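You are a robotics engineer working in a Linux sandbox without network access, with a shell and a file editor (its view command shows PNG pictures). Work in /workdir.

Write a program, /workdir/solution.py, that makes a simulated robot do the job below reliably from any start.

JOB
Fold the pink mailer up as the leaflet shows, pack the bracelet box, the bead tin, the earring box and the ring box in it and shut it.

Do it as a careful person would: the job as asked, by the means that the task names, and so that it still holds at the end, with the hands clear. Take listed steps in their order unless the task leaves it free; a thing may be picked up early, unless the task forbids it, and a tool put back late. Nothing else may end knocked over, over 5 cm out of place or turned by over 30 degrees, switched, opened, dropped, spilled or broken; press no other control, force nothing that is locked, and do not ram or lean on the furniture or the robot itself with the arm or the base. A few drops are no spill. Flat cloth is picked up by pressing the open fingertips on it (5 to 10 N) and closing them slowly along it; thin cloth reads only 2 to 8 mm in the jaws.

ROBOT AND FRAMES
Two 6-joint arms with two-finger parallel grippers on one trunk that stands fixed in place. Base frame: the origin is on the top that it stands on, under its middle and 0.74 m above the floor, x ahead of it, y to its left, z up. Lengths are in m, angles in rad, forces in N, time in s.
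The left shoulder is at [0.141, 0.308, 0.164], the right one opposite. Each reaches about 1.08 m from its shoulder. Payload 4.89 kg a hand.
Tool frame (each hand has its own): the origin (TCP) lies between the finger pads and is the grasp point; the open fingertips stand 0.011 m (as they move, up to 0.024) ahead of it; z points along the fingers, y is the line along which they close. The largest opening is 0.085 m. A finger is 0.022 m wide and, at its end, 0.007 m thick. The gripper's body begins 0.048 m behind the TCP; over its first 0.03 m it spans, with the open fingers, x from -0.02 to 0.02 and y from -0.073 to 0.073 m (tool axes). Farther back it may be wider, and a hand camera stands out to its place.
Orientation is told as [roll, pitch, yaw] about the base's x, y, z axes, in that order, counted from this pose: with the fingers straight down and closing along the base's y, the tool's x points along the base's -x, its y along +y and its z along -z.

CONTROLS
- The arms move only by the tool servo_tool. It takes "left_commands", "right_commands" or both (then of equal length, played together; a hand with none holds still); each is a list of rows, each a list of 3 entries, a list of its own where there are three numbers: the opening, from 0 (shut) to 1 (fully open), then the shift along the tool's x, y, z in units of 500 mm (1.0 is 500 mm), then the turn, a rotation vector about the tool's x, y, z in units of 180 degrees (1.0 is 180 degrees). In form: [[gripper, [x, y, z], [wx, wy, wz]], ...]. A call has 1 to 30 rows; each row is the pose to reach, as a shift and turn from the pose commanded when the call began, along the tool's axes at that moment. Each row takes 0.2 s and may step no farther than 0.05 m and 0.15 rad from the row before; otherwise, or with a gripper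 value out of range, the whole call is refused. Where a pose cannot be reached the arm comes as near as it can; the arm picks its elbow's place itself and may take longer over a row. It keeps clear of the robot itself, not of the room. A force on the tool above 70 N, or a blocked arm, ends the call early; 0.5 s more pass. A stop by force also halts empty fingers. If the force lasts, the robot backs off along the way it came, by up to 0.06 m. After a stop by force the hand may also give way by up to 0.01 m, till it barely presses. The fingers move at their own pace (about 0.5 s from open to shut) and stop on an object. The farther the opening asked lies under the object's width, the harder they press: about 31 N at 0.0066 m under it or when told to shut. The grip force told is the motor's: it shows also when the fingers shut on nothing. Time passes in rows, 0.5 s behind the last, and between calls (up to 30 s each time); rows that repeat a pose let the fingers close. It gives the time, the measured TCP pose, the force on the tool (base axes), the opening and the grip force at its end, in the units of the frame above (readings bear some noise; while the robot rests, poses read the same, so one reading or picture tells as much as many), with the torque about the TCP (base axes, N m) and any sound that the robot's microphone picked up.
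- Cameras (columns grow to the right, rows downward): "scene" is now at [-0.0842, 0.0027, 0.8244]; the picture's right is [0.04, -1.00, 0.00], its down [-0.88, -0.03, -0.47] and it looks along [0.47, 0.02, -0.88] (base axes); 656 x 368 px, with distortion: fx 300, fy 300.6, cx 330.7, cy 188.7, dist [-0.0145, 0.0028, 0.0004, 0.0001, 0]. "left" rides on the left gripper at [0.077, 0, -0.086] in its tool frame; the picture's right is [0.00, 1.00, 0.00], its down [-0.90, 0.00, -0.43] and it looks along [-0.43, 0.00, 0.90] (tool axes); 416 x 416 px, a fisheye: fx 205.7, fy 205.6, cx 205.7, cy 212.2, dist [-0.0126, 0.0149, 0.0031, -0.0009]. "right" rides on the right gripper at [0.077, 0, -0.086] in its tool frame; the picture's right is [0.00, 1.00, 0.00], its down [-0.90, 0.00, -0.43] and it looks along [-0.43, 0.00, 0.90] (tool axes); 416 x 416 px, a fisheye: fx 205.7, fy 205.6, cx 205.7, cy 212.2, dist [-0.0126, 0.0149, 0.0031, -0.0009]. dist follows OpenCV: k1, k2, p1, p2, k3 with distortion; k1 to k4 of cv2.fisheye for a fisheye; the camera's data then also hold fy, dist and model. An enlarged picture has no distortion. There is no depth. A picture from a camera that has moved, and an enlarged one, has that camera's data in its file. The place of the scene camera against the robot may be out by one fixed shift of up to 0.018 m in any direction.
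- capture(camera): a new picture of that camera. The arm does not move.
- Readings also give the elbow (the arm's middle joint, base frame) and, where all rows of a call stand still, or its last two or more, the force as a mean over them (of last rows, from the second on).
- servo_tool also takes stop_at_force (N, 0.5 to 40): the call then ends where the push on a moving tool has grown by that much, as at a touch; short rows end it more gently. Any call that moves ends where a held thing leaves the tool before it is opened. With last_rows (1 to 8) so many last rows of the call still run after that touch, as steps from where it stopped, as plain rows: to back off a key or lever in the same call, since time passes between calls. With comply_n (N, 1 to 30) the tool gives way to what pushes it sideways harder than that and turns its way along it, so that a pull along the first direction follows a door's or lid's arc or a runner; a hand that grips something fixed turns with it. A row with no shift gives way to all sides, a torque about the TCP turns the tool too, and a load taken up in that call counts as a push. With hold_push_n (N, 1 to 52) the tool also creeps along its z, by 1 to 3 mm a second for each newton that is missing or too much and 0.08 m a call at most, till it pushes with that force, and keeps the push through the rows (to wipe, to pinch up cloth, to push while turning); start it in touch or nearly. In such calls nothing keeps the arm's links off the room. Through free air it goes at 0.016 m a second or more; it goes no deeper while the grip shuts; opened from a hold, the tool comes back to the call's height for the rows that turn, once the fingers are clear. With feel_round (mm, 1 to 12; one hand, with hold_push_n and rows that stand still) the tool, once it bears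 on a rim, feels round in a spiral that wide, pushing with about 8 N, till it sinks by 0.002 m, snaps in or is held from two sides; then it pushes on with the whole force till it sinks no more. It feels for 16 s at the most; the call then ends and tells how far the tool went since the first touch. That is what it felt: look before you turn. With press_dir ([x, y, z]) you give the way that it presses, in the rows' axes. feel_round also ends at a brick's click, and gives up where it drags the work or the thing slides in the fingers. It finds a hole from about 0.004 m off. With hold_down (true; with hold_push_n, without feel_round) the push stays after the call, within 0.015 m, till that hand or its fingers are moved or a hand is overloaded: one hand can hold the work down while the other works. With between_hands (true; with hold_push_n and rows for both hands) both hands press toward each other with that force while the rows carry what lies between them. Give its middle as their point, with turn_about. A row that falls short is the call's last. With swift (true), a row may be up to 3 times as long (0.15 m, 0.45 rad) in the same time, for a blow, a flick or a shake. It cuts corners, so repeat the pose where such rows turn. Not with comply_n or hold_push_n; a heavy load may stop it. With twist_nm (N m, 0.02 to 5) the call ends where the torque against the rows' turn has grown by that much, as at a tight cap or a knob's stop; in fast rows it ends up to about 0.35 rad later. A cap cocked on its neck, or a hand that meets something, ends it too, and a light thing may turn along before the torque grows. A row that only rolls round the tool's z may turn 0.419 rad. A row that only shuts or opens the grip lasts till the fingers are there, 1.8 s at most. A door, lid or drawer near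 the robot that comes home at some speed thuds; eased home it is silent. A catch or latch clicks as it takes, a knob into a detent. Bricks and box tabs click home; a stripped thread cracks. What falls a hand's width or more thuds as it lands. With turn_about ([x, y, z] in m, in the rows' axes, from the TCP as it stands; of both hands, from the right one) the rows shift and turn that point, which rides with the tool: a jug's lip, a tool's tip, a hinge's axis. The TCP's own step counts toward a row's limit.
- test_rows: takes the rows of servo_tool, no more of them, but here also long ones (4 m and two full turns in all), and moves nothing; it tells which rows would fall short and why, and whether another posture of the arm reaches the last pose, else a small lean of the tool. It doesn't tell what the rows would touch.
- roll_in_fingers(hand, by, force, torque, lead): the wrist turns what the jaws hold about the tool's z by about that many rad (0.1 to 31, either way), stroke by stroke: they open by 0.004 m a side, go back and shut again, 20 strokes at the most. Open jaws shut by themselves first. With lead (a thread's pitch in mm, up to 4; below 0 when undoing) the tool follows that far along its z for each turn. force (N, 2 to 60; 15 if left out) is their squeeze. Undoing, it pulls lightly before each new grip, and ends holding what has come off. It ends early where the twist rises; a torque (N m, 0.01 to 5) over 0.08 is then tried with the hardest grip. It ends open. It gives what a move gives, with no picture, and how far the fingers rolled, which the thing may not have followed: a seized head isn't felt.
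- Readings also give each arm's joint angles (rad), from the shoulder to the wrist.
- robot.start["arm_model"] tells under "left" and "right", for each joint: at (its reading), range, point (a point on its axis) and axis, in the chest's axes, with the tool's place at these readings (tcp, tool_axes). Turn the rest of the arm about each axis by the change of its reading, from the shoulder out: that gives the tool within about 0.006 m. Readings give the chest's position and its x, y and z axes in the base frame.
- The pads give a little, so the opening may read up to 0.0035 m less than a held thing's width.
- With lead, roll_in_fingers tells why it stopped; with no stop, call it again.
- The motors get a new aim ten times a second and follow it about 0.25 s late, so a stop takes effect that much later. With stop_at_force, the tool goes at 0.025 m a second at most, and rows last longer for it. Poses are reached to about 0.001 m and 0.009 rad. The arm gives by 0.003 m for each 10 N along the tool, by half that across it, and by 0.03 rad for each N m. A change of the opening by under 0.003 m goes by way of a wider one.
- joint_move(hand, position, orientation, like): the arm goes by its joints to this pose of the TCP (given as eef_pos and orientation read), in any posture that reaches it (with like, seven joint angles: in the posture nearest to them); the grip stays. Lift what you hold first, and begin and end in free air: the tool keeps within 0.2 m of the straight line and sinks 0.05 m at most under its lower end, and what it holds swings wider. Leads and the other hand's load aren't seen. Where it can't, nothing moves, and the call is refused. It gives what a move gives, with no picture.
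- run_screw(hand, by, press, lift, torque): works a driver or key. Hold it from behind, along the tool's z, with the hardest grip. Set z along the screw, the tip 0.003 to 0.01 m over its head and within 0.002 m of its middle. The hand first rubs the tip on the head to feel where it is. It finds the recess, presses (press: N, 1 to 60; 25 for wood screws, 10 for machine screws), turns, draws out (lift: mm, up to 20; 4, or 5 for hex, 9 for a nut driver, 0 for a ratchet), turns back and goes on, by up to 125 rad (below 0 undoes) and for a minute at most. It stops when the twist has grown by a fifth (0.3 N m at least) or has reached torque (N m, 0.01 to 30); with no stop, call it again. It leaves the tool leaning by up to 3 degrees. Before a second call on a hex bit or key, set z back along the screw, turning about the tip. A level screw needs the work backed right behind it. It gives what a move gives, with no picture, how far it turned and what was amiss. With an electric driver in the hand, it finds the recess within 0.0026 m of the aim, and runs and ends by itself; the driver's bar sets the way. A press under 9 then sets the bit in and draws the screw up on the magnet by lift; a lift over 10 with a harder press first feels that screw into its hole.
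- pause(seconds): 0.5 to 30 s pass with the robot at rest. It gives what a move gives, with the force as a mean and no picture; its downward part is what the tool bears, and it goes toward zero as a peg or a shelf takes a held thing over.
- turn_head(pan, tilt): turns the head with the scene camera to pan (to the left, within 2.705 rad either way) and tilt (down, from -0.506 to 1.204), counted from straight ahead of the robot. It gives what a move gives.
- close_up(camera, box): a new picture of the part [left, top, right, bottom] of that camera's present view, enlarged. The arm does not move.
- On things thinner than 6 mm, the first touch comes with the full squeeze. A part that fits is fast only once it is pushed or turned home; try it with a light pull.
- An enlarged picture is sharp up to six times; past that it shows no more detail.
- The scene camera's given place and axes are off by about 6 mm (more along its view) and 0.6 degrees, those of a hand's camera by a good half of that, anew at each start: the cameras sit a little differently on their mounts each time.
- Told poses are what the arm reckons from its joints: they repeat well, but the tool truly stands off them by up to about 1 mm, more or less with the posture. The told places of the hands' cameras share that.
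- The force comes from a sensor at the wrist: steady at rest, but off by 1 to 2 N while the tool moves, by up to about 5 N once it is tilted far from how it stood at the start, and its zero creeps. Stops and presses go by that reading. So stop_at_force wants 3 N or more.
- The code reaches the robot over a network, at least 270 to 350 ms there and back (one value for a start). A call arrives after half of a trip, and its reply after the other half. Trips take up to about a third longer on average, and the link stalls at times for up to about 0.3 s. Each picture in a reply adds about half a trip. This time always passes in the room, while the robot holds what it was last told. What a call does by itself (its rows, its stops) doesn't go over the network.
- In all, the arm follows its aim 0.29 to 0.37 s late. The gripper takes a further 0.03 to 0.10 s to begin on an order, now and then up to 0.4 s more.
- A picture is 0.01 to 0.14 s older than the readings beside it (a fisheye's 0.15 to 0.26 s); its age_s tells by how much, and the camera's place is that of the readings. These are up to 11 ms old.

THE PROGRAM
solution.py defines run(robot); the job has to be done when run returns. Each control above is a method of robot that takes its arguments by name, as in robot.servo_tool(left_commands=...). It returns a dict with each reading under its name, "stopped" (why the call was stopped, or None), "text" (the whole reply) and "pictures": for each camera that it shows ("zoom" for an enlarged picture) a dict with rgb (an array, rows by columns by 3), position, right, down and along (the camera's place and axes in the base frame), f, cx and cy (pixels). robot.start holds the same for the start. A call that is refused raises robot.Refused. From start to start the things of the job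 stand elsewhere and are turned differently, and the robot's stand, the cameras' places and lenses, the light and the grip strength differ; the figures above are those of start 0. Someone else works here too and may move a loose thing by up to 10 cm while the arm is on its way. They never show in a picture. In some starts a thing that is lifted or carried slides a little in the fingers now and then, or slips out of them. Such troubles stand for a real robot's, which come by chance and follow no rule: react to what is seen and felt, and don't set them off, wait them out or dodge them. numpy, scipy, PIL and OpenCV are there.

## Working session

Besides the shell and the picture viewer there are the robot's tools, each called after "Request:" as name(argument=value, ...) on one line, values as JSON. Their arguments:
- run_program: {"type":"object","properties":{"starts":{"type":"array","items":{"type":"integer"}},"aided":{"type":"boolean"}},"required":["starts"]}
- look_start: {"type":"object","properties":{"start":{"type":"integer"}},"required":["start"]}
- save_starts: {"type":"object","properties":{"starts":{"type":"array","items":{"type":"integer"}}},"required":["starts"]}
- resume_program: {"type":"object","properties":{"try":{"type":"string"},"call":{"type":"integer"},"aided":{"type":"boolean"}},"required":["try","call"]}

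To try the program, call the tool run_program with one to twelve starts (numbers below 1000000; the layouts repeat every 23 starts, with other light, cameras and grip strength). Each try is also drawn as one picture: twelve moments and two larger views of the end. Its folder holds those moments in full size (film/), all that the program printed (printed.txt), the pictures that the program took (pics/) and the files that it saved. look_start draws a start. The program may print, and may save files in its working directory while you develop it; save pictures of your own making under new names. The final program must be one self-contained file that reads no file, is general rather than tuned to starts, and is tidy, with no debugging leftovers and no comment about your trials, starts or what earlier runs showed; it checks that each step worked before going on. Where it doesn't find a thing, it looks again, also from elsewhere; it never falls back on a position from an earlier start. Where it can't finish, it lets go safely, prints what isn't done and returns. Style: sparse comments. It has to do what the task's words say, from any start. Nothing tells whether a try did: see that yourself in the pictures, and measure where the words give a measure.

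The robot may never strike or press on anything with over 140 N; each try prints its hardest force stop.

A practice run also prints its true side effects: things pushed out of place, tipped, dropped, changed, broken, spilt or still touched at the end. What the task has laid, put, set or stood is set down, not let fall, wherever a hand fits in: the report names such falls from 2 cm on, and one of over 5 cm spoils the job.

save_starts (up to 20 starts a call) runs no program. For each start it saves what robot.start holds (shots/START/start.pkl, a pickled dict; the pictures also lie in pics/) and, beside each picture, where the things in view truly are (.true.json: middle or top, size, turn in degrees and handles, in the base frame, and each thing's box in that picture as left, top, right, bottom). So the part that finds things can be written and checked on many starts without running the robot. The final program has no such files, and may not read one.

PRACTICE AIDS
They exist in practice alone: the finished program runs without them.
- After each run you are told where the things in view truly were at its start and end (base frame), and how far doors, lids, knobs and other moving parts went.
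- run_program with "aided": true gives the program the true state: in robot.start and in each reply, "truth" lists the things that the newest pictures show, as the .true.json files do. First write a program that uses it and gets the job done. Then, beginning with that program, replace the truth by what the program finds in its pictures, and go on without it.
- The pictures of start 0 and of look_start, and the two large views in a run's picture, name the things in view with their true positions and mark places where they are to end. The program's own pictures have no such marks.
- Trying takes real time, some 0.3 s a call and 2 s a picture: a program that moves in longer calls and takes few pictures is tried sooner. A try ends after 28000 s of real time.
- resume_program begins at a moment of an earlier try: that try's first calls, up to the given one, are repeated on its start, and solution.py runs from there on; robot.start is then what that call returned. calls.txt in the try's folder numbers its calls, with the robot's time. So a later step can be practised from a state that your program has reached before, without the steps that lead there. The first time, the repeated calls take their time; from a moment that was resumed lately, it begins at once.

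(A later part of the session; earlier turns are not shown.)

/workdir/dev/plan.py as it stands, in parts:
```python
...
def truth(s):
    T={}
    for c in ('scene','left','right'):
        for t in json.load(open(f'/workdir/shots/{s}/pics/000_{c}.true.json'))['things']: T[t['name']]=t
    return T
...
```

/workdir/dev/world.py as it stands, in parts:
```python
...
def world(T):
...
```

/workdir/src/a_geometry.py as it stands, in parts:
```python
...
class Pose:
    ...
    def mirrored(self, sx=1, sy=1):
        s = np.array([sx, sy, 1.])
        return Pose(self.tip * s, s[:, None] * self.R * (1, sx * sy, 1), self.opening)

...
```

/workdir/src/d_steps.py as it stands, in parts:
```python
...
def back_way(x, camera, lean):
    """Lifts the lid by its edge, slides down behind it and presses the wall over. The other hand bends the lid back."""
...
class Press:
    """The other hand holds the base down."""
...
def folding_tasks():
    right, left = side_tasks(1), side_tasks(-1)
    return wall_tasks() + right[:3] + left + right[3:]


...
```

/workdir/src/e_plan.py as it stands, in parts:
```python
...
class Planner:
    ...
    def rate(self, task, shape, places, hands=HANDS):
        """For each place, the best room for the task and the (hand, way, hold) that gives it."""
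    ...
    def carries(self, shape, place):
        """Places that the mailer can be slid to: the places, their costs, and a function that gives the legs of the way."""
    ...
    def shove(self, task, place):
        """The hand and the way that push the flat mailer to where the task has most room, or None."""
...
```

```bash
cd /workdir; cat src/e_plan.py src/h_job.py
```

```text
# Where the mailer has to lie for a piece of work, and how it gets there.

FIXED_BALLS = np.vstack([POST_BALLS[:18], *PEDESTAL.values()])
FIXED_RADII = np.concatenate([POST_RADII[:18], PEDESTAL_RADII, PEDESTAL_RADII])
PARKS = {hand: [Pose((radius, 0, 360), tool(160)).placed((*ARM_BASE[:2], turn)).mirrored(1, s) for turn, radius in (
    (0, 330), (0, 480), (25, 500), (-35, 330), (-25, 480), (-70, 280), (-110, 280), (-138, 300), (-138, 400))]
    for hand, s in zip(HANDS, (-1, 1))}
REGRIP, LIFTED = 400, 115


def spread(points, places):
    return (rz(places[:, 2])[:, None] @ points[..., None])[..., 0] + (places * (1, 1, 0))[:, None]


def rim(shapes):
    points = np.vstack([line(a, b, 30)[:-1] for shape in shapes for outline in outlines(shape).values()
                        for a, b in zip(outline, np.roll(outline, -1, 0))])
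    outward = np.argsort(-np.hypot(points[:, 0], points[:, 1]))
    return points[outward[np.unique(np.round(points[outward] / 22 + (0, 0, 0.35)), axis=0, return_index=True)[1]]]


def thinned(poses):
    kept = poses[:1]
    for pose in poses[1:-1]:
        if max(np.linalg.norm(pose.tip - kept[-1].tip), np.abs(pose.R - kept[-1].R).max() * 350) > 30:
            kept.append(pose)
    return kept + poses[1:][-1:]


class Planner:
    def __init__(self, clutter, table, things):
        """clutter: points on what stands on the table. table: its sides, as rows of (nx, ny, offset) with n inward."""
        self.clutter, self.table, self.things = clutter, table, things
        self.update()

    def update(self):
        self.points = np.vstack([self.clutter] + [thing.points() for thing in self.things if thing.at is not None])
        self.cloud = Cloud(self.points)

    def inside_table(self, points):
        return (points[..., :2] @ self.table[:, :2].T - self.table[:, 2]).min((-1, -2))

    def card_room(self, shapes, places, sliding=False):
        points = rim(shapes)
        points = points[sliding | (points[:, 2] > 8) | (np.abs(points[:, :2]).max(1) < 60)]
        room = self.inside_table(spread(np.array(rectangle(-70, 70, -56, 56)) @ np.eye(3)[:2], places))
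        raised = points[:, 2] > 8
        for part in np.array_split(np.arange(len(places)), len(places) // 400 + 1):
            part = part[room[part] > -20]
            P = spread(points, places[part])
            room[part] = np.minimum(room[part], self.cloud.room(P, 8))
            if raised.any():
                room[part] = np.minimum(room[part], gaps(P[:, raised], np.zeros(raised.sum()), FIXED_BALLS, FIXED_RADII))
        return room

    def arm_room(self, hand, poses, places, card):
        """For each place, the arm's least room at these poses, its joint angles and its balls."""
        R = rz(places[:, 2])[:, None] @ np.array([p.R for p in poses])
        q = inverse(hand, spread(np.array([p.tcp for p in poses]), places).reshape(-1, 3), R.reshape(-1, 3, 3))
        B = balls(hand, q, np.tile([p.opening for p in poses], len(places)))
        room = np.fmin(own_room(hand, q, B), self.cloud.room(B[:, OUTBOARD:], RADII[OUTBOARD:]) - 3)
        q, B = q.reshape(len(places), -1, 6), B.reshape(len(places), len(poses), -1, 3)
        room = room.reshape(len(places), -1).min(1)
        ok = room > -20
        local = (B[ok, :, :LINKS] - (places[ok] * (1, 1, 0))[:, None, None]) @ rz(places[ok, 2])[:, None]
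        room[ok] = np.minimum(room[ok], card.room(local, RADII[:LINKS]).min(1) - 6)
        return room, q, B

    def rate_packing(self, thing, shape, places):
        """For each place, the best room for fetching and putting, and the (hand, pick, pitch) that gives it."""
        card = Cloud(rim([shape]))
        others = Cloud(np.vstack([t.points() for t in self.things if t is not thing and t.at is not None]
                                   + [self.clutter[self.clutter[:, 2] > thing.at[2] + thing.grip - 2]]))
        limit = np.minimum(self.card_room([shape], places), 25)
        best, choice = np.full(len(places), -20.), [None] * len(places)
        for hand, pitch in ((hand, pitch) for pitch in (8, 0, 20, 32) for hand in HANDS):
            put = thing.put(pitch)
            room = np.minimum(limit, self.arm_room(hand, [put, put.at(LIFTED)], places, card)[0])
            for pick in thing.picks(pitch):
                q = joints(hand, [pick, pick.at(LIFTED)])
                B = balls(hand, q, pick.opening)
                fetch = min(own_room(hand, q, B).min(), others.room(B[0, OUTBOARD:], RADII[OUTBOARD:]) + 12)
                i = np.flatnonzero(np.minimum(room, fetch) > best + 2)
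                local = (B - (places[i] * (1, 1, 0))[:, None, None]) @ rz(places[i, 2])[:, None]
                both = np.minimum(np.minimum(room[i], fetch), card.room(local).min(1) - 8)
                for k in np.flatnonzero(both > best[i] + 2):
                    best[i[k]], choice[i[k]] = both[k], (hand, pick, pitch)
        return best, choice

    def rate(self, task, shape, places, hands=HANDS):
        """For each place, the best room for the task and the (hand, way, hold) that gives it."""
        if isinstance(task, Packing):
            return self.rate_packing(task.thing, shape, places)
        shapes = [shape] + [{**shape, **s} for s in task.shapes]
        card = functools.cache(lambda *during: Cloud(rim(shapes[slice(*during)])))
        limit = np.minimum(self.card_room(shapes, places), 25)
        best, choice = np.full(len(places), -20.), [None] * len(places)
        for hand in hands:
            todo = np.flatnonzero(limit > best)
            if not len(todo):
                break
            holding = [self.arm_room(OTHER[hand], hold.poses, places[todo], card(0, None)) for hold in task.holds]
            cap = np.minimum(limit[todo], np.max([h[0] for h in holding], 0))
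            for way in task.ways:
                room, B = cap.copy(), []
                if way.strokes[1].kind == 'edge':
                    room = np.minimum(room, self.inside_table(spread(way.poses[0].tip[None], places[todo])) + 30)
                i = np.flatnonzero(room > best[todo] + 2)
                roll = np.zeros((len(i), 0))
                for stroke in sorted(way.strokes, key=lambda s: len(s.poses)):
                    if len(i):
                        found = self.arm_room(hand, thinned(stroke.poses), places[todo[i]], card(*stroke.during))
                        room[i] = np.minimum(room[i], found[0])
                        roll = np.column_stack([roll, found[1][..., 5]])
                        keep = (room[i] > best[todo[i]] + 2) & (np.ptp(roll, axis=1) < 200)
                        i, roll, B = i[keep], roll[keep], [b[keep] for b in B + [found[2]]]
                for hold, (held, _, H) in zip(task.holds, holding) if len(i) else ():
                    both = np.minimum(room[i], held[i])
                    for part in B:
                        k = np.flatnonzero(both > best[todo[i]] + 2)
                        both[k] = np.minimum(both[k], room_between(part[k], H[i[k], :1]).min(1))
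                    for k in np.flatnonzero(both > best[todo[i]] + 2):
                        best[todo[i[k]]], choice[todo[i[k]]] = both[k], (hand, way, hold)
        return best, choice

    def carries(self, shape, place):
        """Places that the mailer can be slid to: the places, their costs, and a function that gives the legs of the way."""
        size = np.array([29, 29, 45])
        index = grid(*map(np.arange, size))
        places = place + (index - size // 2) * (20, 20, 10)
        home = len(places) // 2
        room = np.full(len(places), -999.)
        near = (np.hypot(*(places - place)[:, :2].T) < 285) & (np.hypot(places[:, 0], places[:, 1]) > 100) & (places[:, 0] > -20)
        room[near] = self.card_room([shape], places[near], True)
        room[home] = max(room[home], -20)
        free = np.flatnonzero(room >= min(3, room[home] - 1))
        places, room, start, n = places[free], room[free], np.searchsorted(free, home), len(free)
        a, b = cKDTree(index[free]).query_pairs(1.01, np.inf, output_type='ndarray').T
        length = np.linalg.norm((places[a] - places[b]) * (1, 1, 2), axis=1)
        holders, card, edges = [(hand, grip) for hand in HANDS for grip in GRIPS], Cloud(rim([shape])), []
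        for k, (hand, grip) in enumerate(holders, 1):
            pose = grip.at(shape['front']).opened(34)
            arm, q, _ = self.arm_room(hand, [pose], places, card)
            tight = np.minimum(arm, np.maximum(room, 0) + 3)
            ok = (np.minimum(arm[a], arm[b]) >= 1) & (np.abs(q[a, 0, 5] - q[b, 0, 5]) < 90)
            weight = length * (1 + 2 * np.clip(1 - np.minimum(tight[a], tight[b]) / 20, 0, 1))
            edges.append((weight[ok], a[ok] + k * n, b[ok] + k * n))
            ends = np.flatnonzero(arm >= 1)
            ends = ends[self.arm_room(hand, [pose.back(70)], places[ends], card)[0] >= 1]
            edges.append((np.full(len(ends), REGRIP / 2), ends, ends + k * n))
        weight, a, b = map(np.concatenate, zip(*edges))
        cost, before = sparse.csgraph.dijkstra(sparse.coo_matrix((weight, (a, b)), 2 * [n * (len(holders) + 1)]), False, start, True)

        def legs(i):
            nodes = [i]
            while nodes[0] != start:
                nodes.insert(0, before[nodes[0]])
            return [(*holders[k - 1], places[np.array(list(run)) % n]) for k, run in itertools.groupby(nodes, lambda j: j // n) if k]

        cost[start] = np.inf
        return places, cost[:n], legs

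    def new_place(self, tasks, shape, place):
        """The legs of a carry to a near place that suits the first task and as many of the next ones as it can."""
        places, cost, legs = self.carries(shape, place)
        order = np.argsort(cost)[:np.isfinite(cost).sum()]
        good, room = order[:0], np.full(len(places), 25.)
        for part in np.array_split(order, len(order) // 400 + 1):
            room[part] = self.rate(tasks[0], shape, places[part])[0]
            good = np.append(good, part[room[part] > 1])
            if (room[good] > 8).sum() > 150:
                break
        if not len(good):
            raise Failed('found no place for the ' + tasks[0].name)
        count = np.zeros(len(places))
        left = good
        for done, task in zip(tasks, tasks[1:]):
            shape = {**shape, **done.after}
            left = left[self.rate(task, shape, places[left])[0] > 5]
            count[left] += 1
            if not len(left):
                break
        return legs(good[np.argmax(25 * np.minimum(room[good], 14) + 90 * count[good] - 0.5 * cost[good])])

    def shove(self, task, place):
        """The hand and the way that push the flat mailer to where the task has most room, or None."""
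        steps = np.array([s * by for by in range(12, 80, 8) for s in (1, -1)])
        places = np.array([(*to_base((-by, 0, 0), place)[:2], place[2]) for by in steps])
        lying = self.card_room([{}], np.vstack([places, place]), True)
        room = np.minimum(self.rate(task, {}, places)[0], np.where(lying[:-1] > min(0, lying[-1] - 3), 25, -20))
        card = Cloud(rim([{}]))
        for i in np.argsort(0.02 * np.abs(steps) - np.minimum(room, 12))[:(room > 0).sum()]:
            ways = [shove_way(camera, lean, abs(steps[i])).mirrored(np.sign(steps[i])) for camera in (90, -90) for lean in (20, 35)]
            rooms = {(hand, way): self.arm_room(hand, way.poses, place[None], card)[0][0] for hand in HANDS for way in ways}
            if max(rooms.values()) > 0:
                return *max(rooms, key=rooms.get), places[i]
        return None


# The job.

CARD = 1.7
SETTING_TIME = 9


class Job(Arms):
    def __init__(self, robot):
        super().__init__(robot)
        self.shape, self.place, self.planner = {}, None, None

    def obstacles(self):
        """What stands on the table, and the mailer with some play in its lid."""
        back = self.shape.get('back', 0)
        card = [surface({**self.shape, 'back': back + play}) for play in ((-8, 0, 8) if back else (0,))]
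        return Cloud(np.vstack([self.planner.points, to_base(np.vstack(card), self.place)]), 9)

    def park(self, hand, needed=None, places=()):
        """Goes to a pose that is clear of the other arm's needed balls and of the mailer at these places."""
        card = Cloud(spread(rim([self.shape]), np.array([self.place, *places])).reshape(-1, 3))

        def room(pose):
            B = balls(hand, joints(hand, [pose]), pose.opening)
            return min(card.room(B)[0], 30 if needed is None else room_between(needed, B).min(), 30)

        if needed is not None and room(self.aim[hand]) > 12:
            return True
        goals = [goal.opened(self.aim[hand].opening) for goal in PARKS[hand]]
        rooms, obstacles = np.array([room(goal) for goal in goals]), self.obstacles()
        way = np.abs(joints(hand, goals) - joints(hand, [self.aim[hand]]))[:, :3].sum(1)
        return any(self.travel(hand, goals[i], obstacles) for i in np.argsort(0.1 * way - rooms) if rooms[i] >= np.clip(rooms.max(), 2, 8))

    def reach(self, hand, goal, work=(), places=()):
        """Goes to the goal. The other arm makes way for that and for the poses of the work."""
        poses = [goal, *work]
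        needed = balls(hand, joints(hand, poses), np.array([p.opening for p in poses]))
        if self.park(OTHER[hand], needed, places) and self.travel(hand, goal, self.obstacles()):
            return
        self.park_both()
        if not (self.park(OTHER[hand], needed, places) and self.travel(hand, goal, self.obstacles())):
            raise Failed('no free way for the %s arm' % hand)

    def park_both(self):
        for hand in 2 * HANDS:
            home = PARKS[hand][0]
            if np.linalg.norm(self.aim[hand].tip - home.tip) > 5:
                self.travel(hand, home.opened(self.aim[hand].opening), self.obstacles())

    def hold_down(self, hand, hold):
        pose = hold.pose.placed(self.place)
        self.move(hand, [pose.back(7)])
        self.move(hand, [pose.back(-1)], 5)
        self.call('servo_tool', hold_push_n=hold.push, hold_down=True, **{hand + '_commands': 5 * [[pose.opening / 85, [0] * 3, [0] * 3]]})
        self.aim[hand] = self.pose(hand).opened(pose.opening)
        if np.linalg.norm(self.aim[hand].tip - pose.tip) > 7:
            raise Failed('the %s hand finds nothing to hold down' % hand)

    def brace(self, hand, hold):
        wall = min(self.shape['back'], 88)
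        self.move(hand, [hold.at(wall, 4).placed(self.place)], 25)
        poses = [hold.at(wall + u * (92 - wall), -1 - 3 * u * u) for u in np.linspace(0, 1, 5)]
        self.move(hand, [p.placed(self.place) for p in poses], 3)

    def take_wall(self, hand, grip):
        pose = grip.at(self.shape['front']).placed(self.place)
        self.move(hand, [pose.opened(34)], 25)
        self.move(hand, 3 * [pose], 10)
        if not 0.5 < self.pose(hand).opening < 5:
            raise Failed('the %s hand missed the front wall' % hand)

    def take_lid(self, hand, hold):
        lid = lid_angle(self.shape)
        self.move(hand, [hold.open.placed(self.place)], 25)
        self.move(hand, 2 * [hold.at(lid).placed(self.place)], 10)
        if not 0.5 < self.pose(hand).opening < 5:
            raise Failed('the %s hand missed the lid' % hand)
        self.move(hand, [hold.at(a).placed(self.place) for a in np.linspace(lid, HELD_LID, 6)], 10)
        self.shape.update(back=90, lid=HELD_LID)

    def let_go(self, hand, hold):
        if isinstance(hold, (Press, Rest)):
            pose = hold.pose.placed(self.place)
            self.move(hand, [pose.back(5), hold.poses[1].placed(self.place)])
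        elif isinstance(hold, Brace):
            self.move(hand, [self.aim[hand].back(8), self.aim[hand].back(60)])
        elif isinstance(hold, Clamp):
            self.move(hand, 2 * [self.aim[hand].opened(64)], 25)
            self.move(hand, [self.aim[hand].back(85)], 25)
        else:
            self.move(hand, 2 * [self.aim[hand].opened(30)], 30)
            self.move(hand, [self.aim[hand].back(70)], 30)

    def feel_table(self, hand):
        """Presses on the flat card under the fingers. Returns how much higher the table is than the arm reckons."""
        level = touching(*self.aim[hand].tip[:2], 0, self.aim[hand].R, self.aim[hand].opening)
        self.move(hand, 2 * [level.shifted(z=-1)], 10)
        return self.pose(hand).tip[2] - level.tip[2] - CARD + 0.2

    def feel_edge(self, hand, touch):
        """How far a flat flap's edge lies from where the pose touch expects it."""
        out = (touch.tip - self.aim[hand].tip) * (1, 1, 0)
        out /= np.linalg.norm(out)
        z = self.feel_table(hand) + 0.3
        for start in (4, 10):
            outside = touch.shifted(*((1.2 + start) * out))
            self.move(hand, [self.aim[hand].at(6), outside.at(6), outside.at(z), outside.at(z)], 20)
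            if self.pose(hand).tip[2] < z + 0.9:
                break
        free = self.force(hand)
        for d in np.arange(start - 1, -8, -1):
            self.move(hand, [touch.shifted(*((1.2 + d) * out)).at(z)])
            push = (self.force(hand) - free) @ out
            if push > 1.4:
                return (d + push / 4) * out + z * Z
        raise Failed('felt no edge')

    def follow(self, hand, way):
        """Plays the strokes. Returns what was heard and told."""
        offset, text = np.zeros(3), ''
        for stroke in way.strokes:
            if stroke.kind == 'edge':
                offset = self.feel_edge(hand, stroke.poses[0])
            elif stroke.kind == 'table':
                offset = (self.feel_table(hand) + 0.1) * Z
                self.move(hand, [self.aim[hand].shifted(z=7), stroke.poses[0].shifted(z=6)], 20)
            text += self.move(hand, [p.shifted(*offset) for p in stroke.poses], stroke.step)
            if stroke.kind == 'set':
                self.call('pause', seconds=SETTING_TIME)
        return text

    def perform(self, hand, way, hold):
        helper, way = OTHER[hand], way.placed(self.place)
        held, above = (p.placed(self.place) for p in hold.poses)
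        self.reach(helper, above, [held])
        if not self.travel(hand, way.poses[0], self.obstacles()):
            self.reach(hand, way.poses[0])
            self.reach(helper, above)
        if isinstance(hold, (Press, Rest)):
            self.hold_down(helper, hold)
        elif isinstance(hold, Brace):
            self.brace(helper, hold)
        elif isinstance(hold, Clamp):
            self.take_lid(helper, hold)
        else:
            self.take_wall(helper, hold)
        text = self.follow(hand, way)
        self.let_go(helper, hold)
        return text

    def carry(self, hand, grip, path):
        """Slides the mailer along the path by its front wall."""
        along = [grip.at(self.shape['front']).placed(place) for place in path]
        self.reach(hand, along[0].opened(34).back(70), along, path)
        self.take_wall(hand, grip)
        self.move(hand, [p.shifted(z=3) for p in along] + along[-1:], 30, 6)
        self.place = path[-1]
        self.let_go(hand, grip)

    def pack(self, thing, hand, pick, pitch):
        put = thing.put(pitch).placed(self.place)
        self.reach(hand, pick.at(LIFTED), [pick, put, put.at(LIFTED)])
        self.check_thing(thing, hand)
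        self.move(hand, [pick.shifted(z=thing.size[2])])
        self.move(hand, [pick], 10, stop_at_force=8)
        self.move(hand, 3 * [pick.opened(put.opening)], 20)
        thing.at = None
        self.planner.update()
        self.move(hand, [pick.opened(put.opening).at(LIFTED)], 25)
        self.reach(hand, put.at(LIFTED))
        self.check_thing(thing, hand)
        self.move(hand, [put.shifted(z=9)], 25)
        self.move(hand, [put.shifted(z=-3)], 4, stop_at_force=3)
        self.move(hand, 3 * [self.aim[hand].opened(thing.size[0] + 8)], 20)
        self.move(hand, [self.aim[hand].back(16), self.aim[hand].back(30).at(LIFTED)], 25)

    def make_room(self, tasks):
        if self.shape:
            for leg in self.planner.new_place(tasks, self.shape, self.place):
                self.carry(*leg)
            return
        shove = self.planner.shove(tasks[0], self.place)
        if shove:
            hand, way = shove[0], shove[1].placed(self.place)
            self.reach(hand, way.poses[0], way.poses)
            self.follow(hand, way)
            self.place = shove[2]

    def fold(self, tasks):
        task = tasks[0]
        room, choice = self.planner.rate(task, self.shape, self.place[None])
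        if room[0] < 2:
            self.make_room(tasks)
            self.locate()
            room, choice = self.planner.rate(task, self.shape, self.place[None])
        if choice[0] is None:
            raise Failed('no room for the ' + task.name)
        if isinstance(task, Packing):
            self.pack(task.thing, *choice[0])
        else:
            self.perform(*choice[0])
        self.shape.update(task.after)
        self.locate()
```

```bash
cd /workdir; for f in x.py v.py r1.py e5.py world.py plan.py why.py p5.py mk.sh cam.py py; do echo "=== $f"; cat dev/$f; done; ls runs | tail -20; ls shots/1 shots/1/pics
```

```text
=== x.py

# ---- practice harness
import time, pickle, sys, traceback
LOG=open('log.txt','w')
def log(*a): print(*a,file=LOG,flush=True)
np.set_printoptions(precision=1,suppress=True,linewidth=200)
RESUME=None
NAMES={'front wall':'front','back wall':'back','lid':'lid','tuck flap':'tuck'}
for _n,_s in (('right',1),('left',-1)):
    for _a,_b in (('front ear','front ear'),('back ear','back ear'),('lid wing','wing'),('outer wall','outer'),('wall top','top'),('inner wall','inner')): NAMES[_n+' '+_a]=(_b,_s)
def _pack(v):
    if isinstance(v,Pose): return ('POSE',v.tip,v.R,v.opening)
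    if isinstance(v,Planner): return ('PLANNER',v.clutter.astype(np.float16),v.table,[t.at for t in v.things])
    if isinstance(v,dict): return {k:_pack(x) for k,x in v.items() if k not in('pictures','truth')}
    return v
def _unpack(v):
    if isinstance(v,tuple) and v and isinstance(v[0],str) and v[0]=='POSE': return Pose(*v[1:])
    if isinstance(v,tuple) and v and isinstance(v[0],str) and v[0]=='PLANNER': 
        things=goods()
        for t,at in zip(things,v[3] if len(v)>3 else ()): t.at=at
        return Planner(v[1].astype(float),v[2],things)
    if isinstance(v,dict): return {k:_unpack(x) for k,x in v.items()}
    return v
class Bot(Job):
    hook=None; QUIET=('travel',)
    def __init__(s,robot):
        s.n=0; s.T={}; s.angles={}; s.said={}; s.seen={}; s.step=0
        if RESUME: s.__dict__.update(_unpack(pickle.loads(RESUME))); s.robot=robot; s.random=np.random.default_rng(0); s.note(robot.start)
        else: Job.__init__(s,robot); s.note(robot.start)
        s.t0=time.time(); s.states={}; s.texts=[]; s.moved=HANDS
    def call(s,c,**kw):
        r=Arms.call(s,c,**kw); s.n+=1; s.note(r); s.texts.append(r['text']); return r
    def note(s,r):
        s.seen={t['name']:t for t in r.get('truth',[])}; s.T.update(s.seen)
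        for n,t in s.seen.items():
            if 'now' in t and n[12:] in NAMES: s.angles[NAMES[n[12:]]]=t['now']
    def true(s): m=s.T['pink mailer']; return np.array([m['centre'][0]*1000,m['centre'][1]*1000,m['yaw']])
    def play(s,paths,**kw):
        f=sys._getframe(1)
        while f.f_code.co_name in('move','play'): f=f.f_back
        s.moved=list(paths)
        try: return Job.play(s,paths,**kw)
        finally: s.show(f.f_code.co_name)
    def keep(s):
        s.states[s.n]=_pack({k:v for k,v in s.__dict__.items() if k not in('robot','states','texts','hook','random','t0')}); pickle.dump(s.states,open('states.pkl','wb'))
    def show(s,tag=''):
        ab=lambda n:''.join(w[0] for w in n.split()[2:]); place=s.place if s.place is not None else np.zeros(3); off=''
        if 'pink mailer' in s.T: m=s.T['pink mailer']; off='[%.0f %.0f %.0f %.0f]%s'%(*to_local(np.array(m['centre'])*1000,place),wrap(s.true()[2]-place[2]),m.get('tilt') or '')
        ch={n:t['now'] for n,t in sorted(s.seen.items()) if 'now' in t and abs(t['now']-s.said.get(n,0))>1.5}; s.said.update(ch)
        odd=[l for l in dict.fromkeys('\n'.join(s.texts).split('\n')) if l and not l.startswith(('clock','left_','right_','chest','head','left joints','right joints','stops so'))]; s.texts=[]
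        log(s.n,tag,'t%.0f/%.0f'%(s.reply['clock'],time.time()-s.t0),off,' '.join('%s=%.0f'%(ab(n),v) for n,v in ch.items()),
            '|',*['%s%s F%s w%.0f'%(h[0],np.round(s.pose(h).seen_from(place).tip,1),np.round(s.force(h)@rz(place[2]),1),s.pose(h).opening) for h in s.moved])
        for l in odd: log('    >',l[:190])
        s.keep()
        if s.hook: s.hook(tag)
    def do(s,h,poses,step=40,**kw): return s.move(h,[p.placed(s.place) for p in poses],step,**kw)
    def here(s,h): return s.aim[h].seen_from(s.place)
    def snap(s,cam): s.call('capture',camera=cam)
    def zoom(s,size=190,at=(0,0,60)):
        p=s.cam; d=to_base(at,s.place)/1000-p['position']; z=d@p['along']; u,v=p['cx']+p['f']*(d@p['right'])/z,p['cy']+p['f']*(d@p['down'])/z
        u=np.clip(u,size/2,656-size/2); v=np.clip(v,size*.28,368-size*.28)
        s.call('close_up',camera='scene',box=[int(u-size/2),int(v-size*0.28),int(u+size/2),int(v+size*0.28)])
class Aided(Bot):
    def survey(s):
        s.cam={k:np.array(v) for k,v in s.robot.start['pictures']['scene'].items() if k!='rgb'}; 
        if 'mailer leaflet' not in s.T and not hasattr(s.robot,'solids'):
            head=s.reply['head pan, tilt']; s.call('turn_head',pan=-2.3,tilt=1.1); s.snap('scene'); s.call('turn_head',pan=head[0],tilt=head[1]); log([(n,t.get('centre'),t.get('yaw'),t.get('size')) for n,t in s.T.items() if 'leaflet' in n or 'shirt' in n])
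        s.place,s.planner=world(s.T)
    def locate(s): s.place=s.true(); log('   place',s.place); s.keep()
def run(robot,hook=None):
    b=BOT(robot); b.hook=hook
    try: script(b)
    except Failed as e: log('FAILED',e)
    except Exception: log(traceback.format_exc())
BOT=Aided
=== v.py
import os
def variant(default):
    d=os.path.basename(os.getcwd())
    return int(d.split('start')[1].split('_')[0]) if 'start' in d else int(os.environ.get('V',default))
=== r1.py
def script(b):
    if not RESUME: b.survey()
    tasks=folding_tasks()
    while b.step<len(tasks):
        log('==',tasks[b.step].name); b.fold(tasks[b.step:]); b.step+=1; b.keep()
    b.park_both(); b.zoom(150)
=== e5.py
class Fine(Aided):
    def check_thing(s,thing,hand):
        s.snap(hand); s.show('look'); t=s.T[thing.name]; log('    ',thing.name,to_local(np.array(t['centre'])*1000,s.place),wrap(t['yaw']-s.place[2]),t.get('tilt'))
    def locate(s):
        s.zoom(150); s.shape.update({k:v for k,v in s.angles.items() if k in('back','lid','tuck')}); Aided.locate(s)
        for t in s.planner.things: t=s.T[t.name]; log('    ',t['name'],to_local(np.array(t['centre'])*1000,s.place),wrap(t['yaw']-s.place[2]),t.get('tilt'))
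BOT=Fine
def script(b):
    T0=dict(b.T); T0['pink mailer']=b.T['pink mailer']; b.planner=world(T0)[1]
    b.shape.update({k:v for k,v in b.angles.items() if k in('back','lid','tuck')})
    for i in range(3,8):
        T=closing_tasks(lid_angle(b.shape),b.planner.things); log('==',T[i].name); b.fold(T[i:])
    b.park_both(); b.zoom(130); b.show('end'); log(b.angles)
=== world.py
def true_thing(T,t):
    m=T[t.name]; return np.array([m['centre'][0]*1e3,m['centre'][1]*1e3,m['foot_top_z'][0]*1e3,m['yaw']+90])
def world(T):
    m=T['pink mailer']; place=np.array([m['centre'][0]*1e3,m['centre'][1]*1e3,m['yaw']]); A=T['ring box']['centre'][1]<0
    a,b=[np.array(T[n]['centre'])*1e3 for n in ('bracelet box','ring box')]; c=(a+b)/2; tray=(c[0],c[1],atan2(*(b-a)[1::-1]))
    G=lambda *r:np.stack(np.meshgrid(*r),-1).reshape(-1,len(r))
    P=[to_base(G(np.linspace(-160,160,33),np.linspace(-65,65,14),[0,10]),tray)]
    if 'mailer leaflet' in T: l=T['mailer leaflet']; lp=(l['centre'][0]*1e3,l['centre'][1]*1e3,l['yaw'])
    else: lp=(-175,-124,91)
    U=G(np.linspace(-150,150,31),np.linspace(0,1,30)); P.append(to_base(np.c_[U[:,0],-96+U[:,1]*150,265*U[:,1]],lp))
    if A: P.append(G(np.linspace(490,680,12),np.linspace(-315,-100,12),[30,100]))
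    things=goods()
    for t in things: t.at=true_thing(T,t)
    return place,Planner(np.vstack(P),np.array([[1,0,-70],[-1,0,-680]] if A else [[1,0,-370],[-1,0,-380]],float),things)
=== plan.py
"""planning only, on the true layouts"""
import sys,json,time,glob; import numpy as np
exec(''.join(open(f).read() for f in sorted(glob.glob('/workdir/src/[a-e]_*.py'))))
def truth(s):
    T={}
    for c in ('scene','left','right'):
        for t in json.load(open(f'/workdir/shots/{s}/pics/000_{c}.true.json'))['things']: T[t['name']]=t
    return T
exec(open('/workdir/dev/world.py').read())
import os; ONLY=int(os.environ.get('N',0))
if __name__=='__main__':
  for s in map(int,sys.argv[1:]):
    t0=time.time(); place,P=world(truth(s)); tasks=folding_tasks()+closing_tasks(-26,P.things); shape={}; out='%d %s'%(s,place.astype(int))
    try:
      for i,t in enumerate(tasks):
        r,c=P.rate(t,shape,place[None])
        if r[0]<2 and i:
            out+='\n    carry'
            for h,g,path in P.new_place(tasks[i:],shape,place): place=path[-1]; out+=' %s%d*%d->%s'%(h[0],GRIPS.index(g),len(path),place.astype(int))
        elif r[0]<2:
            sh=P.shove(t,place)
            if sh: place=sh[2]; out+=' shove %s->%s'%(sh[0][0],place.astype(int))
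        r,c=P.rate(t,shape,place[None])
        out+=' %s:%s%d%d(%d)'%(''.join(w[0] for w in t.name.split()),*(('-',0,0) if not c[0] else (c[0][0][0],0,c[0][2]) if isinstance(t,Packing) else (c[0][0][0],t.ways.index(c[0][1]),t.holds.index(c[0][2]))),r[0]); shape.update(t.after)
        if isinstance(t,Packing): t.thing.at=None; P.update()
        if ONLY and i+1>=ONLY: break
    except Failed as e: out+=' FAILED %s'%e
    print(out,'%.0fs'%(time.time()-t0),flush=True)
=== why.py
from plan import *
names=['sh']*3+['up']*len(UPPER_ARM)+['el']*3+['fo']*len(FOREARM)+['w1']*5+['w2']*3+['ba']*6+['mount']*5+['kn']*2+['fi']*6
def why(P,h,poses,place,card):
    ps=[p.placed(place) for p in poses]; q=joints(h,ps); B=balls(h,q,np.array([p.opening for p in ps])); outer,radii=B[:,OUTBOARD-5:],RADII[OUTBOARD-5:]
    c=card.room(to_local(np.nan_to_num(B[:,:LINKS]),place)[...,None,:],RADII[:LINKS,None])-6
    T=dict(joint=10*np.minimum(q-JOINT_MIN,JOINT_MAX-q).min(1),self=gaps(outer,radii,B[:,:INBOARD],RADII[:INBOARD])-30,ped=gaps(outer,radii,PEDESTAL[h],PEDESTAL_RADII)-28,post=gaps(B,RADII,POST_BALLS,POST_RADII)-16,table=(B[:,:GRIPPER,2]-RADII[:GRIPPER]).min(1)-40,things=P.cloud.room(B[:,OUTBOARD:],RADII[OUTBOARD:])-3,card=c.min(1))
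    return ' '.join('%s=%.0f@%d%s'%(k,v.min(),v.argmin(),names[c[v.argmin()].argmin()] if k=='card' else 'q%d'%(np.minimum(q-JOINT_MIN,JOINT_MAX-q)[v.argmin()].argmin()+1) if k=='joint' else '') for k,v in T.items() if not v.min()>15)
def explain(P,task,shape,place,hands=HANDS,top=3):
    shapes=[shape]+[{**shape,**s} for s in task.shapes]; card=functools.cache(lambda *d:Cloud(rim(shapes[slice(*d)]))); pl=np.array(place,float)
    print(task.name,pl.round(),'card',P.card_room(shapes,pl[None]).round(),'rate',P.rate(task,shape,pl[None])[0].round())
    for h in hands:
        r=[min(P.arm_room(h,s.poses,pl[None],card(*s.during))[0][0] for s in w.strokes) for w in task.ways]
        for i in np.argsort(r)[::-1][:top]: print('  ',h,'way',i,'%.0f'%r[i],'|'.join(why(P,h,s.poses,pl,card(*s.during)) for s in task.ways[i].strokes))
        print('     holds by other',['%.0f %s'%(P.arm_room(OTHER[h],x.poses,pl[None],card(0,None))[0][0],why(P,OTHER[h],x.poses,pl,card(0,None))) for x in task.holds])
=== p5.py
from why import *
T=folding_tasks()
for s,place in ((21,(64,210,-81)),(10,(33,212,-72))):
    _,P=world(truth(s)); place=np.array(place,float); shape={'front':88}; print(s,truth(s)['mailer leaflet']['centre'],truth(s)['mailer leaflet']['yaw'])
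    places,cost,legs=P.carries(shape,place); ok=np.isfinite(cost); print(len(places),ok.sum(),places[ok].min(0),places[ok].max(0))
    r=P.rate(T[1],shape,places)[0]
    for i in np.argsort(-r)[:6]: print('  all',places[i],r[i].round(),cost[i].round())
    idx=np.flatnonzero(ok); best=idx[np.argsort(-r[idx])[:3]]
    for i in best: explain(P,T[1],shape,places[i],top=2)
=== mk.sh
cd /workdir; python3 -c "
import sys; sys.path.insert(0,'dev'); from lrun import source
import pickle,glob
s=source(*'$1'.split(','))
if '$2':
    st=pickle.load(open(glob.glob('runs/$2*/states.pkl')[0],'rb'))[int('$3')]; s=s.replace('RESUME=None','RESUME=%r'%pickle.dumps(st))
open('solution.py','w').write(s)"
=== cam.py
import numpy as np, cv2, json, pickle
from PIL import Image
def load(path):
    d=json.load(open(path.replace('.png','.json'))); d={k:(np.array(v) if isinstance(v,list) else v) for k,v in d.items()}
    d['rgb']=np.array(Image.open(path).convert('RGB')); return d
def project(p,P):
    P=np.asarray(P,float); d=P-p['position']
    x=d@p['right']; y=d@p['down']; z=d@p['along']
    fy=p.get('fy',p['f']); k=p.get('dist')
    if p.get('model')=='fisheye':
        r=np.hypot(x,y)+1e-12; t=np.arctan2(r,z); t2=t*t
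        s=t*(1+t2*(k[0]+t2*(k[1]+t2*(k[2]+t2*k[3]))))/r
        u,v=x*s,y*s
    else:
        z=np.where(z>1e-3,z,1e-3); u,v=x/z,y/z
        if k is not None:
            r2=u*u+v*v; s=1+k[0]*r2+k[1]*r2*r2+k[4]*r2**3
            u,v=u*s+2*k[2]*u*v+k[3]*(r2+2*u*u), v*s+k[2]*(r2+2*v*v)+2*k[3]*u*v
    return np.stack([u*p['f']+p['cx'],v*fy+p['cy']],-1)
def topview(p,x0,x1,y0,y1,res=0.002,z=0.0,grid=0.1):
    xs=np.arange(x1,x0,-res); ys=np.arange(y1,y0,-res)
    X,Y=np.meshgrid(xs,ys,indexing='ij'); uv=project(p,np.stack([X,Y,np.full_like(X,z)],-1)).astype(np.float32)
    im=cv2.remap(p['rgb'],uv[...,0],uv[...,1],cv2.INTER_LINEAR)
    if grid:
        for gx in np.arange(np.ceil(x0/grid)*grid,x1,grid):
            for gy in np.arange(np.ceil(y0/grid)*grid,y1,grid):
                o=abs(gx)+abs(gy)<1e-6
                cv2.circle(im,(int(round((y1-gy)/res)),int(round((x1-gx)/res))),4 if o else 1,(255,0,0) if o else (255,255,0),-1)
    return im
def montage(ims,n,path):
    h=max(i.shape[0] for i in ims); w=max(i.shape[1] for i in ims)
    W=np.zeros((h*((len(ims)+n-1)//n),w*n,3),np.uint8)
    for i,m in enumerate(ims): W[h*(i//n):h*(i//n)+m.shape[0],w*(i%n):w*(i%n)+m.shape[1]]=m
    Image.fromarray(W).save(path)
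=== py
#!/bin/bash
cd ${AT:-/workdir}; PYTHONPATH=$PYTHONPATH:/workdir/dev OMP_NUM_THREADS=1 OPENBLAS_NUM_THREADS=1 exec python3 "$@"
024_start12
024_start13
024_start4
024_start6
025_start14
025_start2
025_start3
026_start12
026_start14
027_start14
028_start12
029_start12
030_start12
031_start12
032_start12
033_start12
034_start12
035_start12
036_start12
037_start12
shots/1:
pics
start.pkl

shots/1/pics:
000_left.json
000_left.png
000_left.true.json
000_right.json
000_right.png
000_right.true.json
000_scene.json
000_scene.png
000_scene.true.json
```

```bash
cd /workdir; time dev/py dev/p5.py 2>&1 | cut -c1-330
```

```text
21 [0.456, 0.127, 0.133] -99.0
6375 5448 [   4.  -70. -301.] [324. 490. 139.]
  all [244. 170.  99.] -1.0 888.0
  all [ 244.  170. -261.] -1.0 939.0
  all [ 244.  130. -281.] -1.0 944.0
  all [244. 130.  79.] -1.0 837.0
  all [184. 110.  69.] -2.0 799.0
  all [ 184.  110. -291.] -2.0 946.0
back wall [244. 170.  99.] card [5.] rate [-1.]
   left way 0 -1 post=7@1|post=7@0||||self=9@1|self=-1@1|self=11@0
   left way 1 -1 post=9@1|post=-1@6||||self=9@1|self=-1@1|self=11@0
     holds by other ['26 ', '25 ', '17 ']
   right way 4 -54 post=-49@0|post=-58@12|post=-39@0|post=-54@0|post=3@0|post=-30@1|post=-21@0|post=-39@1 card=4@0w1
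   right way 6 -54 post=-49@0|post=-58@12|post=-39@0|post=-54@0|post=3@0|post=-41@1|post=-37@0|post=-51@2 card=-14@0w1
     holds by other ['-7 card=-7@1sh', '-12 card=-12@0sh', '9 card=9@1sh']
back wall [ 244.  170. -261.] card [5.] rate [-1.]
   left way 0 -1 post=7@1|post=7@0||||self=9@1|self=-1@1|self=11@0
   left way 1 -1 post=9@1|post=-1@6||||self=9@1|self=-1@1|self=11@0
     holds by other ['26 ', '25 ', '17 ']
   right way 4 -54 post=-49@0|post=-58@12|post=-39@0|post=-54@0|post=3@0|post=-30@1|post=-21@0|post=-39@1 card=4@0w1
   right way 6 -54 post=-49@0|post=-58@12|post=-39@0|post=-54@0|post=3@0|post=-41@1|post=-37@0|post=-51@2 card=-14@0w1
     holds by other ['-7 card=-7@1sh', '-12 card=-12@0sh', '9 card=9@1sh']
back wall [244. 130.  79.] card [-1.] rate [-1.]
   left way 5 5 |||||self=5@1|self=5@0|self=5@0 card=14@0w1
   left way 7 -3 |||||self=-3@1|self=-1@0|self=-3@0 card=5@0w1
     holds by other ['8 things=8@0', '8 things=8@0', '13 things=13@0']
   right way 4 -31 post=3@0|post=-33@12|post=-3@0|post=5@0||post=-0@1|post=3@0 card=-9@1w1|post=-1@0
   right way 6 -31 post=3@0|post=-33@12|post=-3@0|post=5@0||post=-4@1|post=-6@0 card=1@1w1|post=-20@2 card=-8@0w1
     holds by other ['7 things=8@0 card=7@0sh', '-18 joint=-11@1q6 things=8@0 card=-18@1sh', '13 things=13@0']
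10 [0.454, 0.167, 0.133] -84.0
5358 4500 [  -7.  -48. -292.] [273. 492. 148.]
  all [253. 152.  88.] 3.0 854.0
  all [ 253.  152. -272.] 3.0 922.0
  all [  53.  192. -112.] 2.0 515.0
  all [233. 132.  78.] 0.0 834.0
  all [ 233.  132. -282.] 0.0 933.0
  all [ 233.  192. -262.] -2.0 897.0
back wall [ 253.  152. -272.] card [3.] rate [3.]
   left way 5 11 |post=12@6||||self=12@1|self=11@0|self=13@0 card=11@0w1
   left way 8 8 |self=8@6||||self=12@1|self=11@0|self=13@0 card=11@0w1
     holds by other ['3 things=3@0', '1 things=1@0', '7 things=7@0']
   right way 4 -41 post=-18@0|post=-41@12|post=-9@0|post=-19@0||post=-8@1|post=-2@0 card=14@1w1|post=-16@1 card=8@0w1
   right way 6 -41 post=-18@0|post=-41@12|post=-9@0|post=-19@0||post=-18@1|post=-16@0|post=-29@2 card=-16@0w1
     holds by other ['-1 things=3@0 card=-1@1sh', '-28 joint=13@1q6 things=1@0 card=-28@1sh', '7 things=7@0']
back wall [253. 152.  88.] card [3.] rate [3.]
   left way 5 11 |post=12@6||||self=12@1|self=11@0|self=13@0 card=11@0w1
   left way 8 8 |self=8@6||||self=12@1|self=11@0|self=13@0 card=11@0w1
     holds by other ['3 things=3@0', '1 things=1@0', '7 things=7@0']
   right way 4 -41 post=-18@0|post=-41@12|post=-9@0|post=-19@0||post=-8@1|post=-2@0 card=14@1w1|post=-16@1 card=8@0w1
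   right way 6 -41 post=-18@0|post=-41@12|post=-9@0|post=-19@0||post=-18@1|post=-16@0|post=-29@2 card=-16@0w1
     holds by other ['-1 things=3@0 card=-1@1sh', '-28 joint=13@1q6 things=1@0 card=-28@1sh', '7 things=7@0']
back wall [  53.  192. -112.] card [11.] rate [2.]
   left way 6 27 |||||||
   left way 11 24 |||||||
     holds by other ['-4 card=-4@0w1', '-8 post=-9@1 card=-4@0w1', '9 card=9@0w1']
   right way 6 27 |||||||
   right way 11 24 |||||||
     holds by other ['-52 joint=-28@0q3 self=-52@0 ped=-44@0', '2 self=2@0 card=7@0w1', '-118 joint=-118@0q3 self=-94@0 ped=-104@0']
real	0m9.304s
user	0m8.995s
sys	0m0.296s
```

View /workdir/shots/21/pics/000_scene.png

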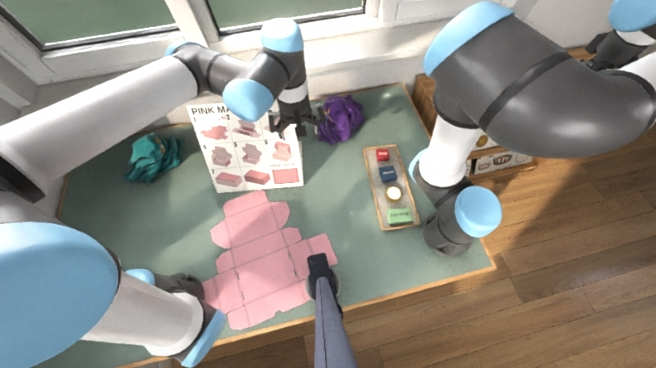

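```bash
cd /workdir; cat > dev/p6.py <<'EOF'
from why import *
T=folding_tasks(); t=T[1]
hs=[(x,y,cam,lean,toward) for x in (0,35,-35) for y,cam,lean,toward in ((-11,-90,20,-90),(-8,-90,24,-60),(-8,-90,24,-120),(-14,-90,12,-90),(-14,-90,17,-45),(-14,-90,17,-135),(-8,-75,22,-90),(-8,-105,22,-90))]
t.holds=[Press(*h) for h in hs]
ws=[(x,camera,lean,s) for x in (0,25,-25,45,-45) for camera,lean in ((0,34),(180,44)) for s in (1,-1)]
t.ways=[back_way(*w[:3]).mirrored(w[3]) for w in ws]
for s in map(int,sys.argv[1:]):
    place,P=world(truth(s)); shape={'front':88}; t0=time.time()
    sh=P.shove(T[0],place) if P.rate(T[0],{},place[None])[0][0]<2 else None
    if sh: place=sh[2]
    places,cost,legs=P.carries(shape,place); idx=np.flatnonzero(cost<700)
    r,c=P.rate(t,shape,places[idx]); print(s,place.round(),len(idx),(r>2).sum(),(r>8).sum(),'%.0fs'%(time.time()-t0))
    for i in np.argsort(-r)[:5]: print('   ',places[idx[i]].round(),r[i].round(),cost[idx[i]].round(),c[i][0],ws[t.ways.index(c[i][1])],hs[t.holds.index(c[i][2])])
EOF
(dev/py dev/p6.py 21 10 1 > /tmp/a.txt 2>&1 &) ; dev/py dev/p6.py 3 5 6 ; sleep 5; cat /tmp/a.txt
```

```text
3 [ 35. 203. -83.] 876 35 9 5s
    [ 115.  163. -133.] 12.0 553.0 right (25, 0, 34, -1) (35, -14, -90, 17, -45)
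    [ 135.  143. -133.] 12.0 597.0 right (-25, 0, 34, 1) (35, -14, -90, 17, -45)
    [ 115.  163. -123.] 12.0 560.0 right (45, 0, 34, 1) (35, -8, -90, 24, -60)
    [ 75. 123. -53.] 11.0 578.0 right (45, 0, 34, 1) (-35, -14, -90, 17, -135)
    [ 115.  183. -123.] 10.0 554.0 right (0, 0, 34, 1) (35, -14, -90, 17, -45)
5 [ 99. 186. -95.] 867 26 1 6s
    [  99.  166. -125.] 9.0 562.0 right (25, 0, 34, 1) (35, -8, -90, 24, -60)
    [  79.  186. -115.] 8.0 488.0 right (45, 180, 44, 1) (35, -8, -90, 24, -60)
    [  99.  186. -125.] 7.0 543.0 right (0, 180, 44, 1) (35, -14, -90, 17, -45)
    [119. 166. -55.] 6.0 583.0 right (45, 0, 34, 1) (-35, -14, -90, 12, -90)
    [  79.  186. -125.] 6.0 508.0 right (25, 0, 34, 1) (35, -14, -90, 17, -45)
6 [ 95. 196. -87.] 832 30 8 10s
    [  95.  176. -127.] 10.0 582.0 right (0, 0, 34, 1) (35, -14, -90, 17, -45)
    [ 115.  156. -127.] 10.0 640.0 right (0, 0, 34, 1) (35, -14, -90, 17, -45)
    [ 115.  176. -127.] 10.0 635.0 right (0, 0, 34, 1) (35, -14, -90, 17, -45)
    [  75.  196. -117.] 9.0 557.0 right (45, 0, 34, 1) (35, -8, -90, 24, -60)
    [ 135.  136. -137.] 9.0 662.0 right (0, 0, 34, 1) (35, -14, -90, 17, -45)
21 [ 65. 210. -81.] 774 6 2 4s
    [  65.  190. -121.] 11.0 560.0 right (45, 0, 34, 1) (35, -8, -90, 24, -60)
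    [  25.  190. -101.] 8.0 489.0 right (45, 180, 44, 1) (-35, -8, -90, 24, -60)
    [  45.  190. -111.] 5.0 508.0 right (45, 180, 44, 1) (0, -8, -90, 24, -60)
    [ 25. 170. -91.] 3.0 519.0 right (45, 180, 44, 1) (0, -11, -90, 20, -90)
    [   5.  210. -101.] 2.0 523.0 right (45, 180, 44, 1) (-35, -14, -90, 17, -45)
10 [ 34. 212. -72.] 738 8 1 4s
    [  54.  192. -122.] 9.0 533.0 right (45, 0, 34, 1) (35, -8, -90, 24, -60)
    [  94.  172. -132.] 7.0 571.0 right (0, 0, 34, 1) (35, -14, -90, 17, -45)
    [  34.  192. -112.] 7.0 493.0 right (45, 0, 34, 1) (0, -14, -90, 17, -45)
    [  54.  172. -102.] 5.0 519.0 right (45, 180, 44, 1) (-35, -8, -90, 24, -60)
    [  74.  192. -122.] 5.0 553.0 right (25, 0, 34, 1) (35, -8, -90, 24, -60)
1 [  56.  175. -106.] 855 33 11 4s
    [ 116.  175. -126.] 14.0 477.0 right (25, 0, 34, -1) (35, -14, -90, 17, -45)
    [ 116.  155. -126.] 12.0 483.0 right (25, 0, 34, -1) (35, -8, -90, 24, -60)
    [ 116.  175. -116.] 12.0 492.0 right (45, 0, 34, 1) (35, -8, -90, 24, -60)
    [ 116.  155. -116.] 12.0 493.0 right (45, 0, 34, 1) (35, -8, -90, 24, -60)
    [ 136.  155. -126.] 10.0 507.0 right (-25, 180, 44, 1) (35, -14, -90, 17, -45)
```

```bash
cd /workdir; for r in 02{6,7,8,9}_* 03*; do :; done; for r in runs/0{1,2,3}*; do n=$(ls $r/pics 2>/dev/null | grep -c png); [ $n -gt 3 ] && echo $r $n $(ls $r/pics | grep png | sed 's/.png//' | tr '\n' ' ' | cut -c1-260); done; ls runs/037_start12 runs/037_start12/pics | head -40
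```

```text
runs/010_start12 4 000_left 000_right 000_scene 031_scene
runs/012_start12 4 000_left 000_right 000_scene 037_scene
runs/020_start7 4 000_left 000_right 000_scene 025_zoom
runs/021_start12 4 000_left 000_right 000_scene 079_zoom
runs/021_start13 5 000_left 000_right 000_scene 034_left 057_zoom
runs/021_start35 6 000_left 000_right 000_scene 075_zoom 129_zoom 136_zoom
runs/021_start58 6 000_left 000_right 000_scene 075_zoom 124_zoom 130_zoom
runs/032_start12 7 185_zoom 203_zoom 221_zoom 238_zoom 255_zoom 279_zoom 283_zoom
runs/034_start12 7 183_zoom 199_zoom 216_zoom 233_zoom 251_zoom 277_zoom 281_zoom
runs/036_start12 7 253_zoom 255_left 261_left 266_zoom 270_right 276_right 281_zoom
runs/037_start12 15 253_zoom 255_left 261_left 266_zoom 271_right 277_right 282_zoom 284_right 291_right 296_zoom 300_left 307_left 312_zoom 329_zoom 332_zoom
runs/037_start12:
calls.txt
film
film.png
log.txt
pics
printed.txt
solution.py
states.pkl

runs/037_start12/pics:
253_zoom.json
253_zoom.png
255_left.json
255_left.png
261_left.json
261_left.png
266_zoom.json
266_zoom.png
271_right.json
271_right.png
277_right.json
277_right.png
282_zoom.json
282_zoom.png
284_right.json
284_right.png
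291_right.json
291_right.png
296_zoom.json
296_zoom.png
300_left.json
300_left.png
307_left.json
307_left.png
312_zoom.json
312_zoom.png
329_zoom.json
329_zoom.png
332_zoom.json
```

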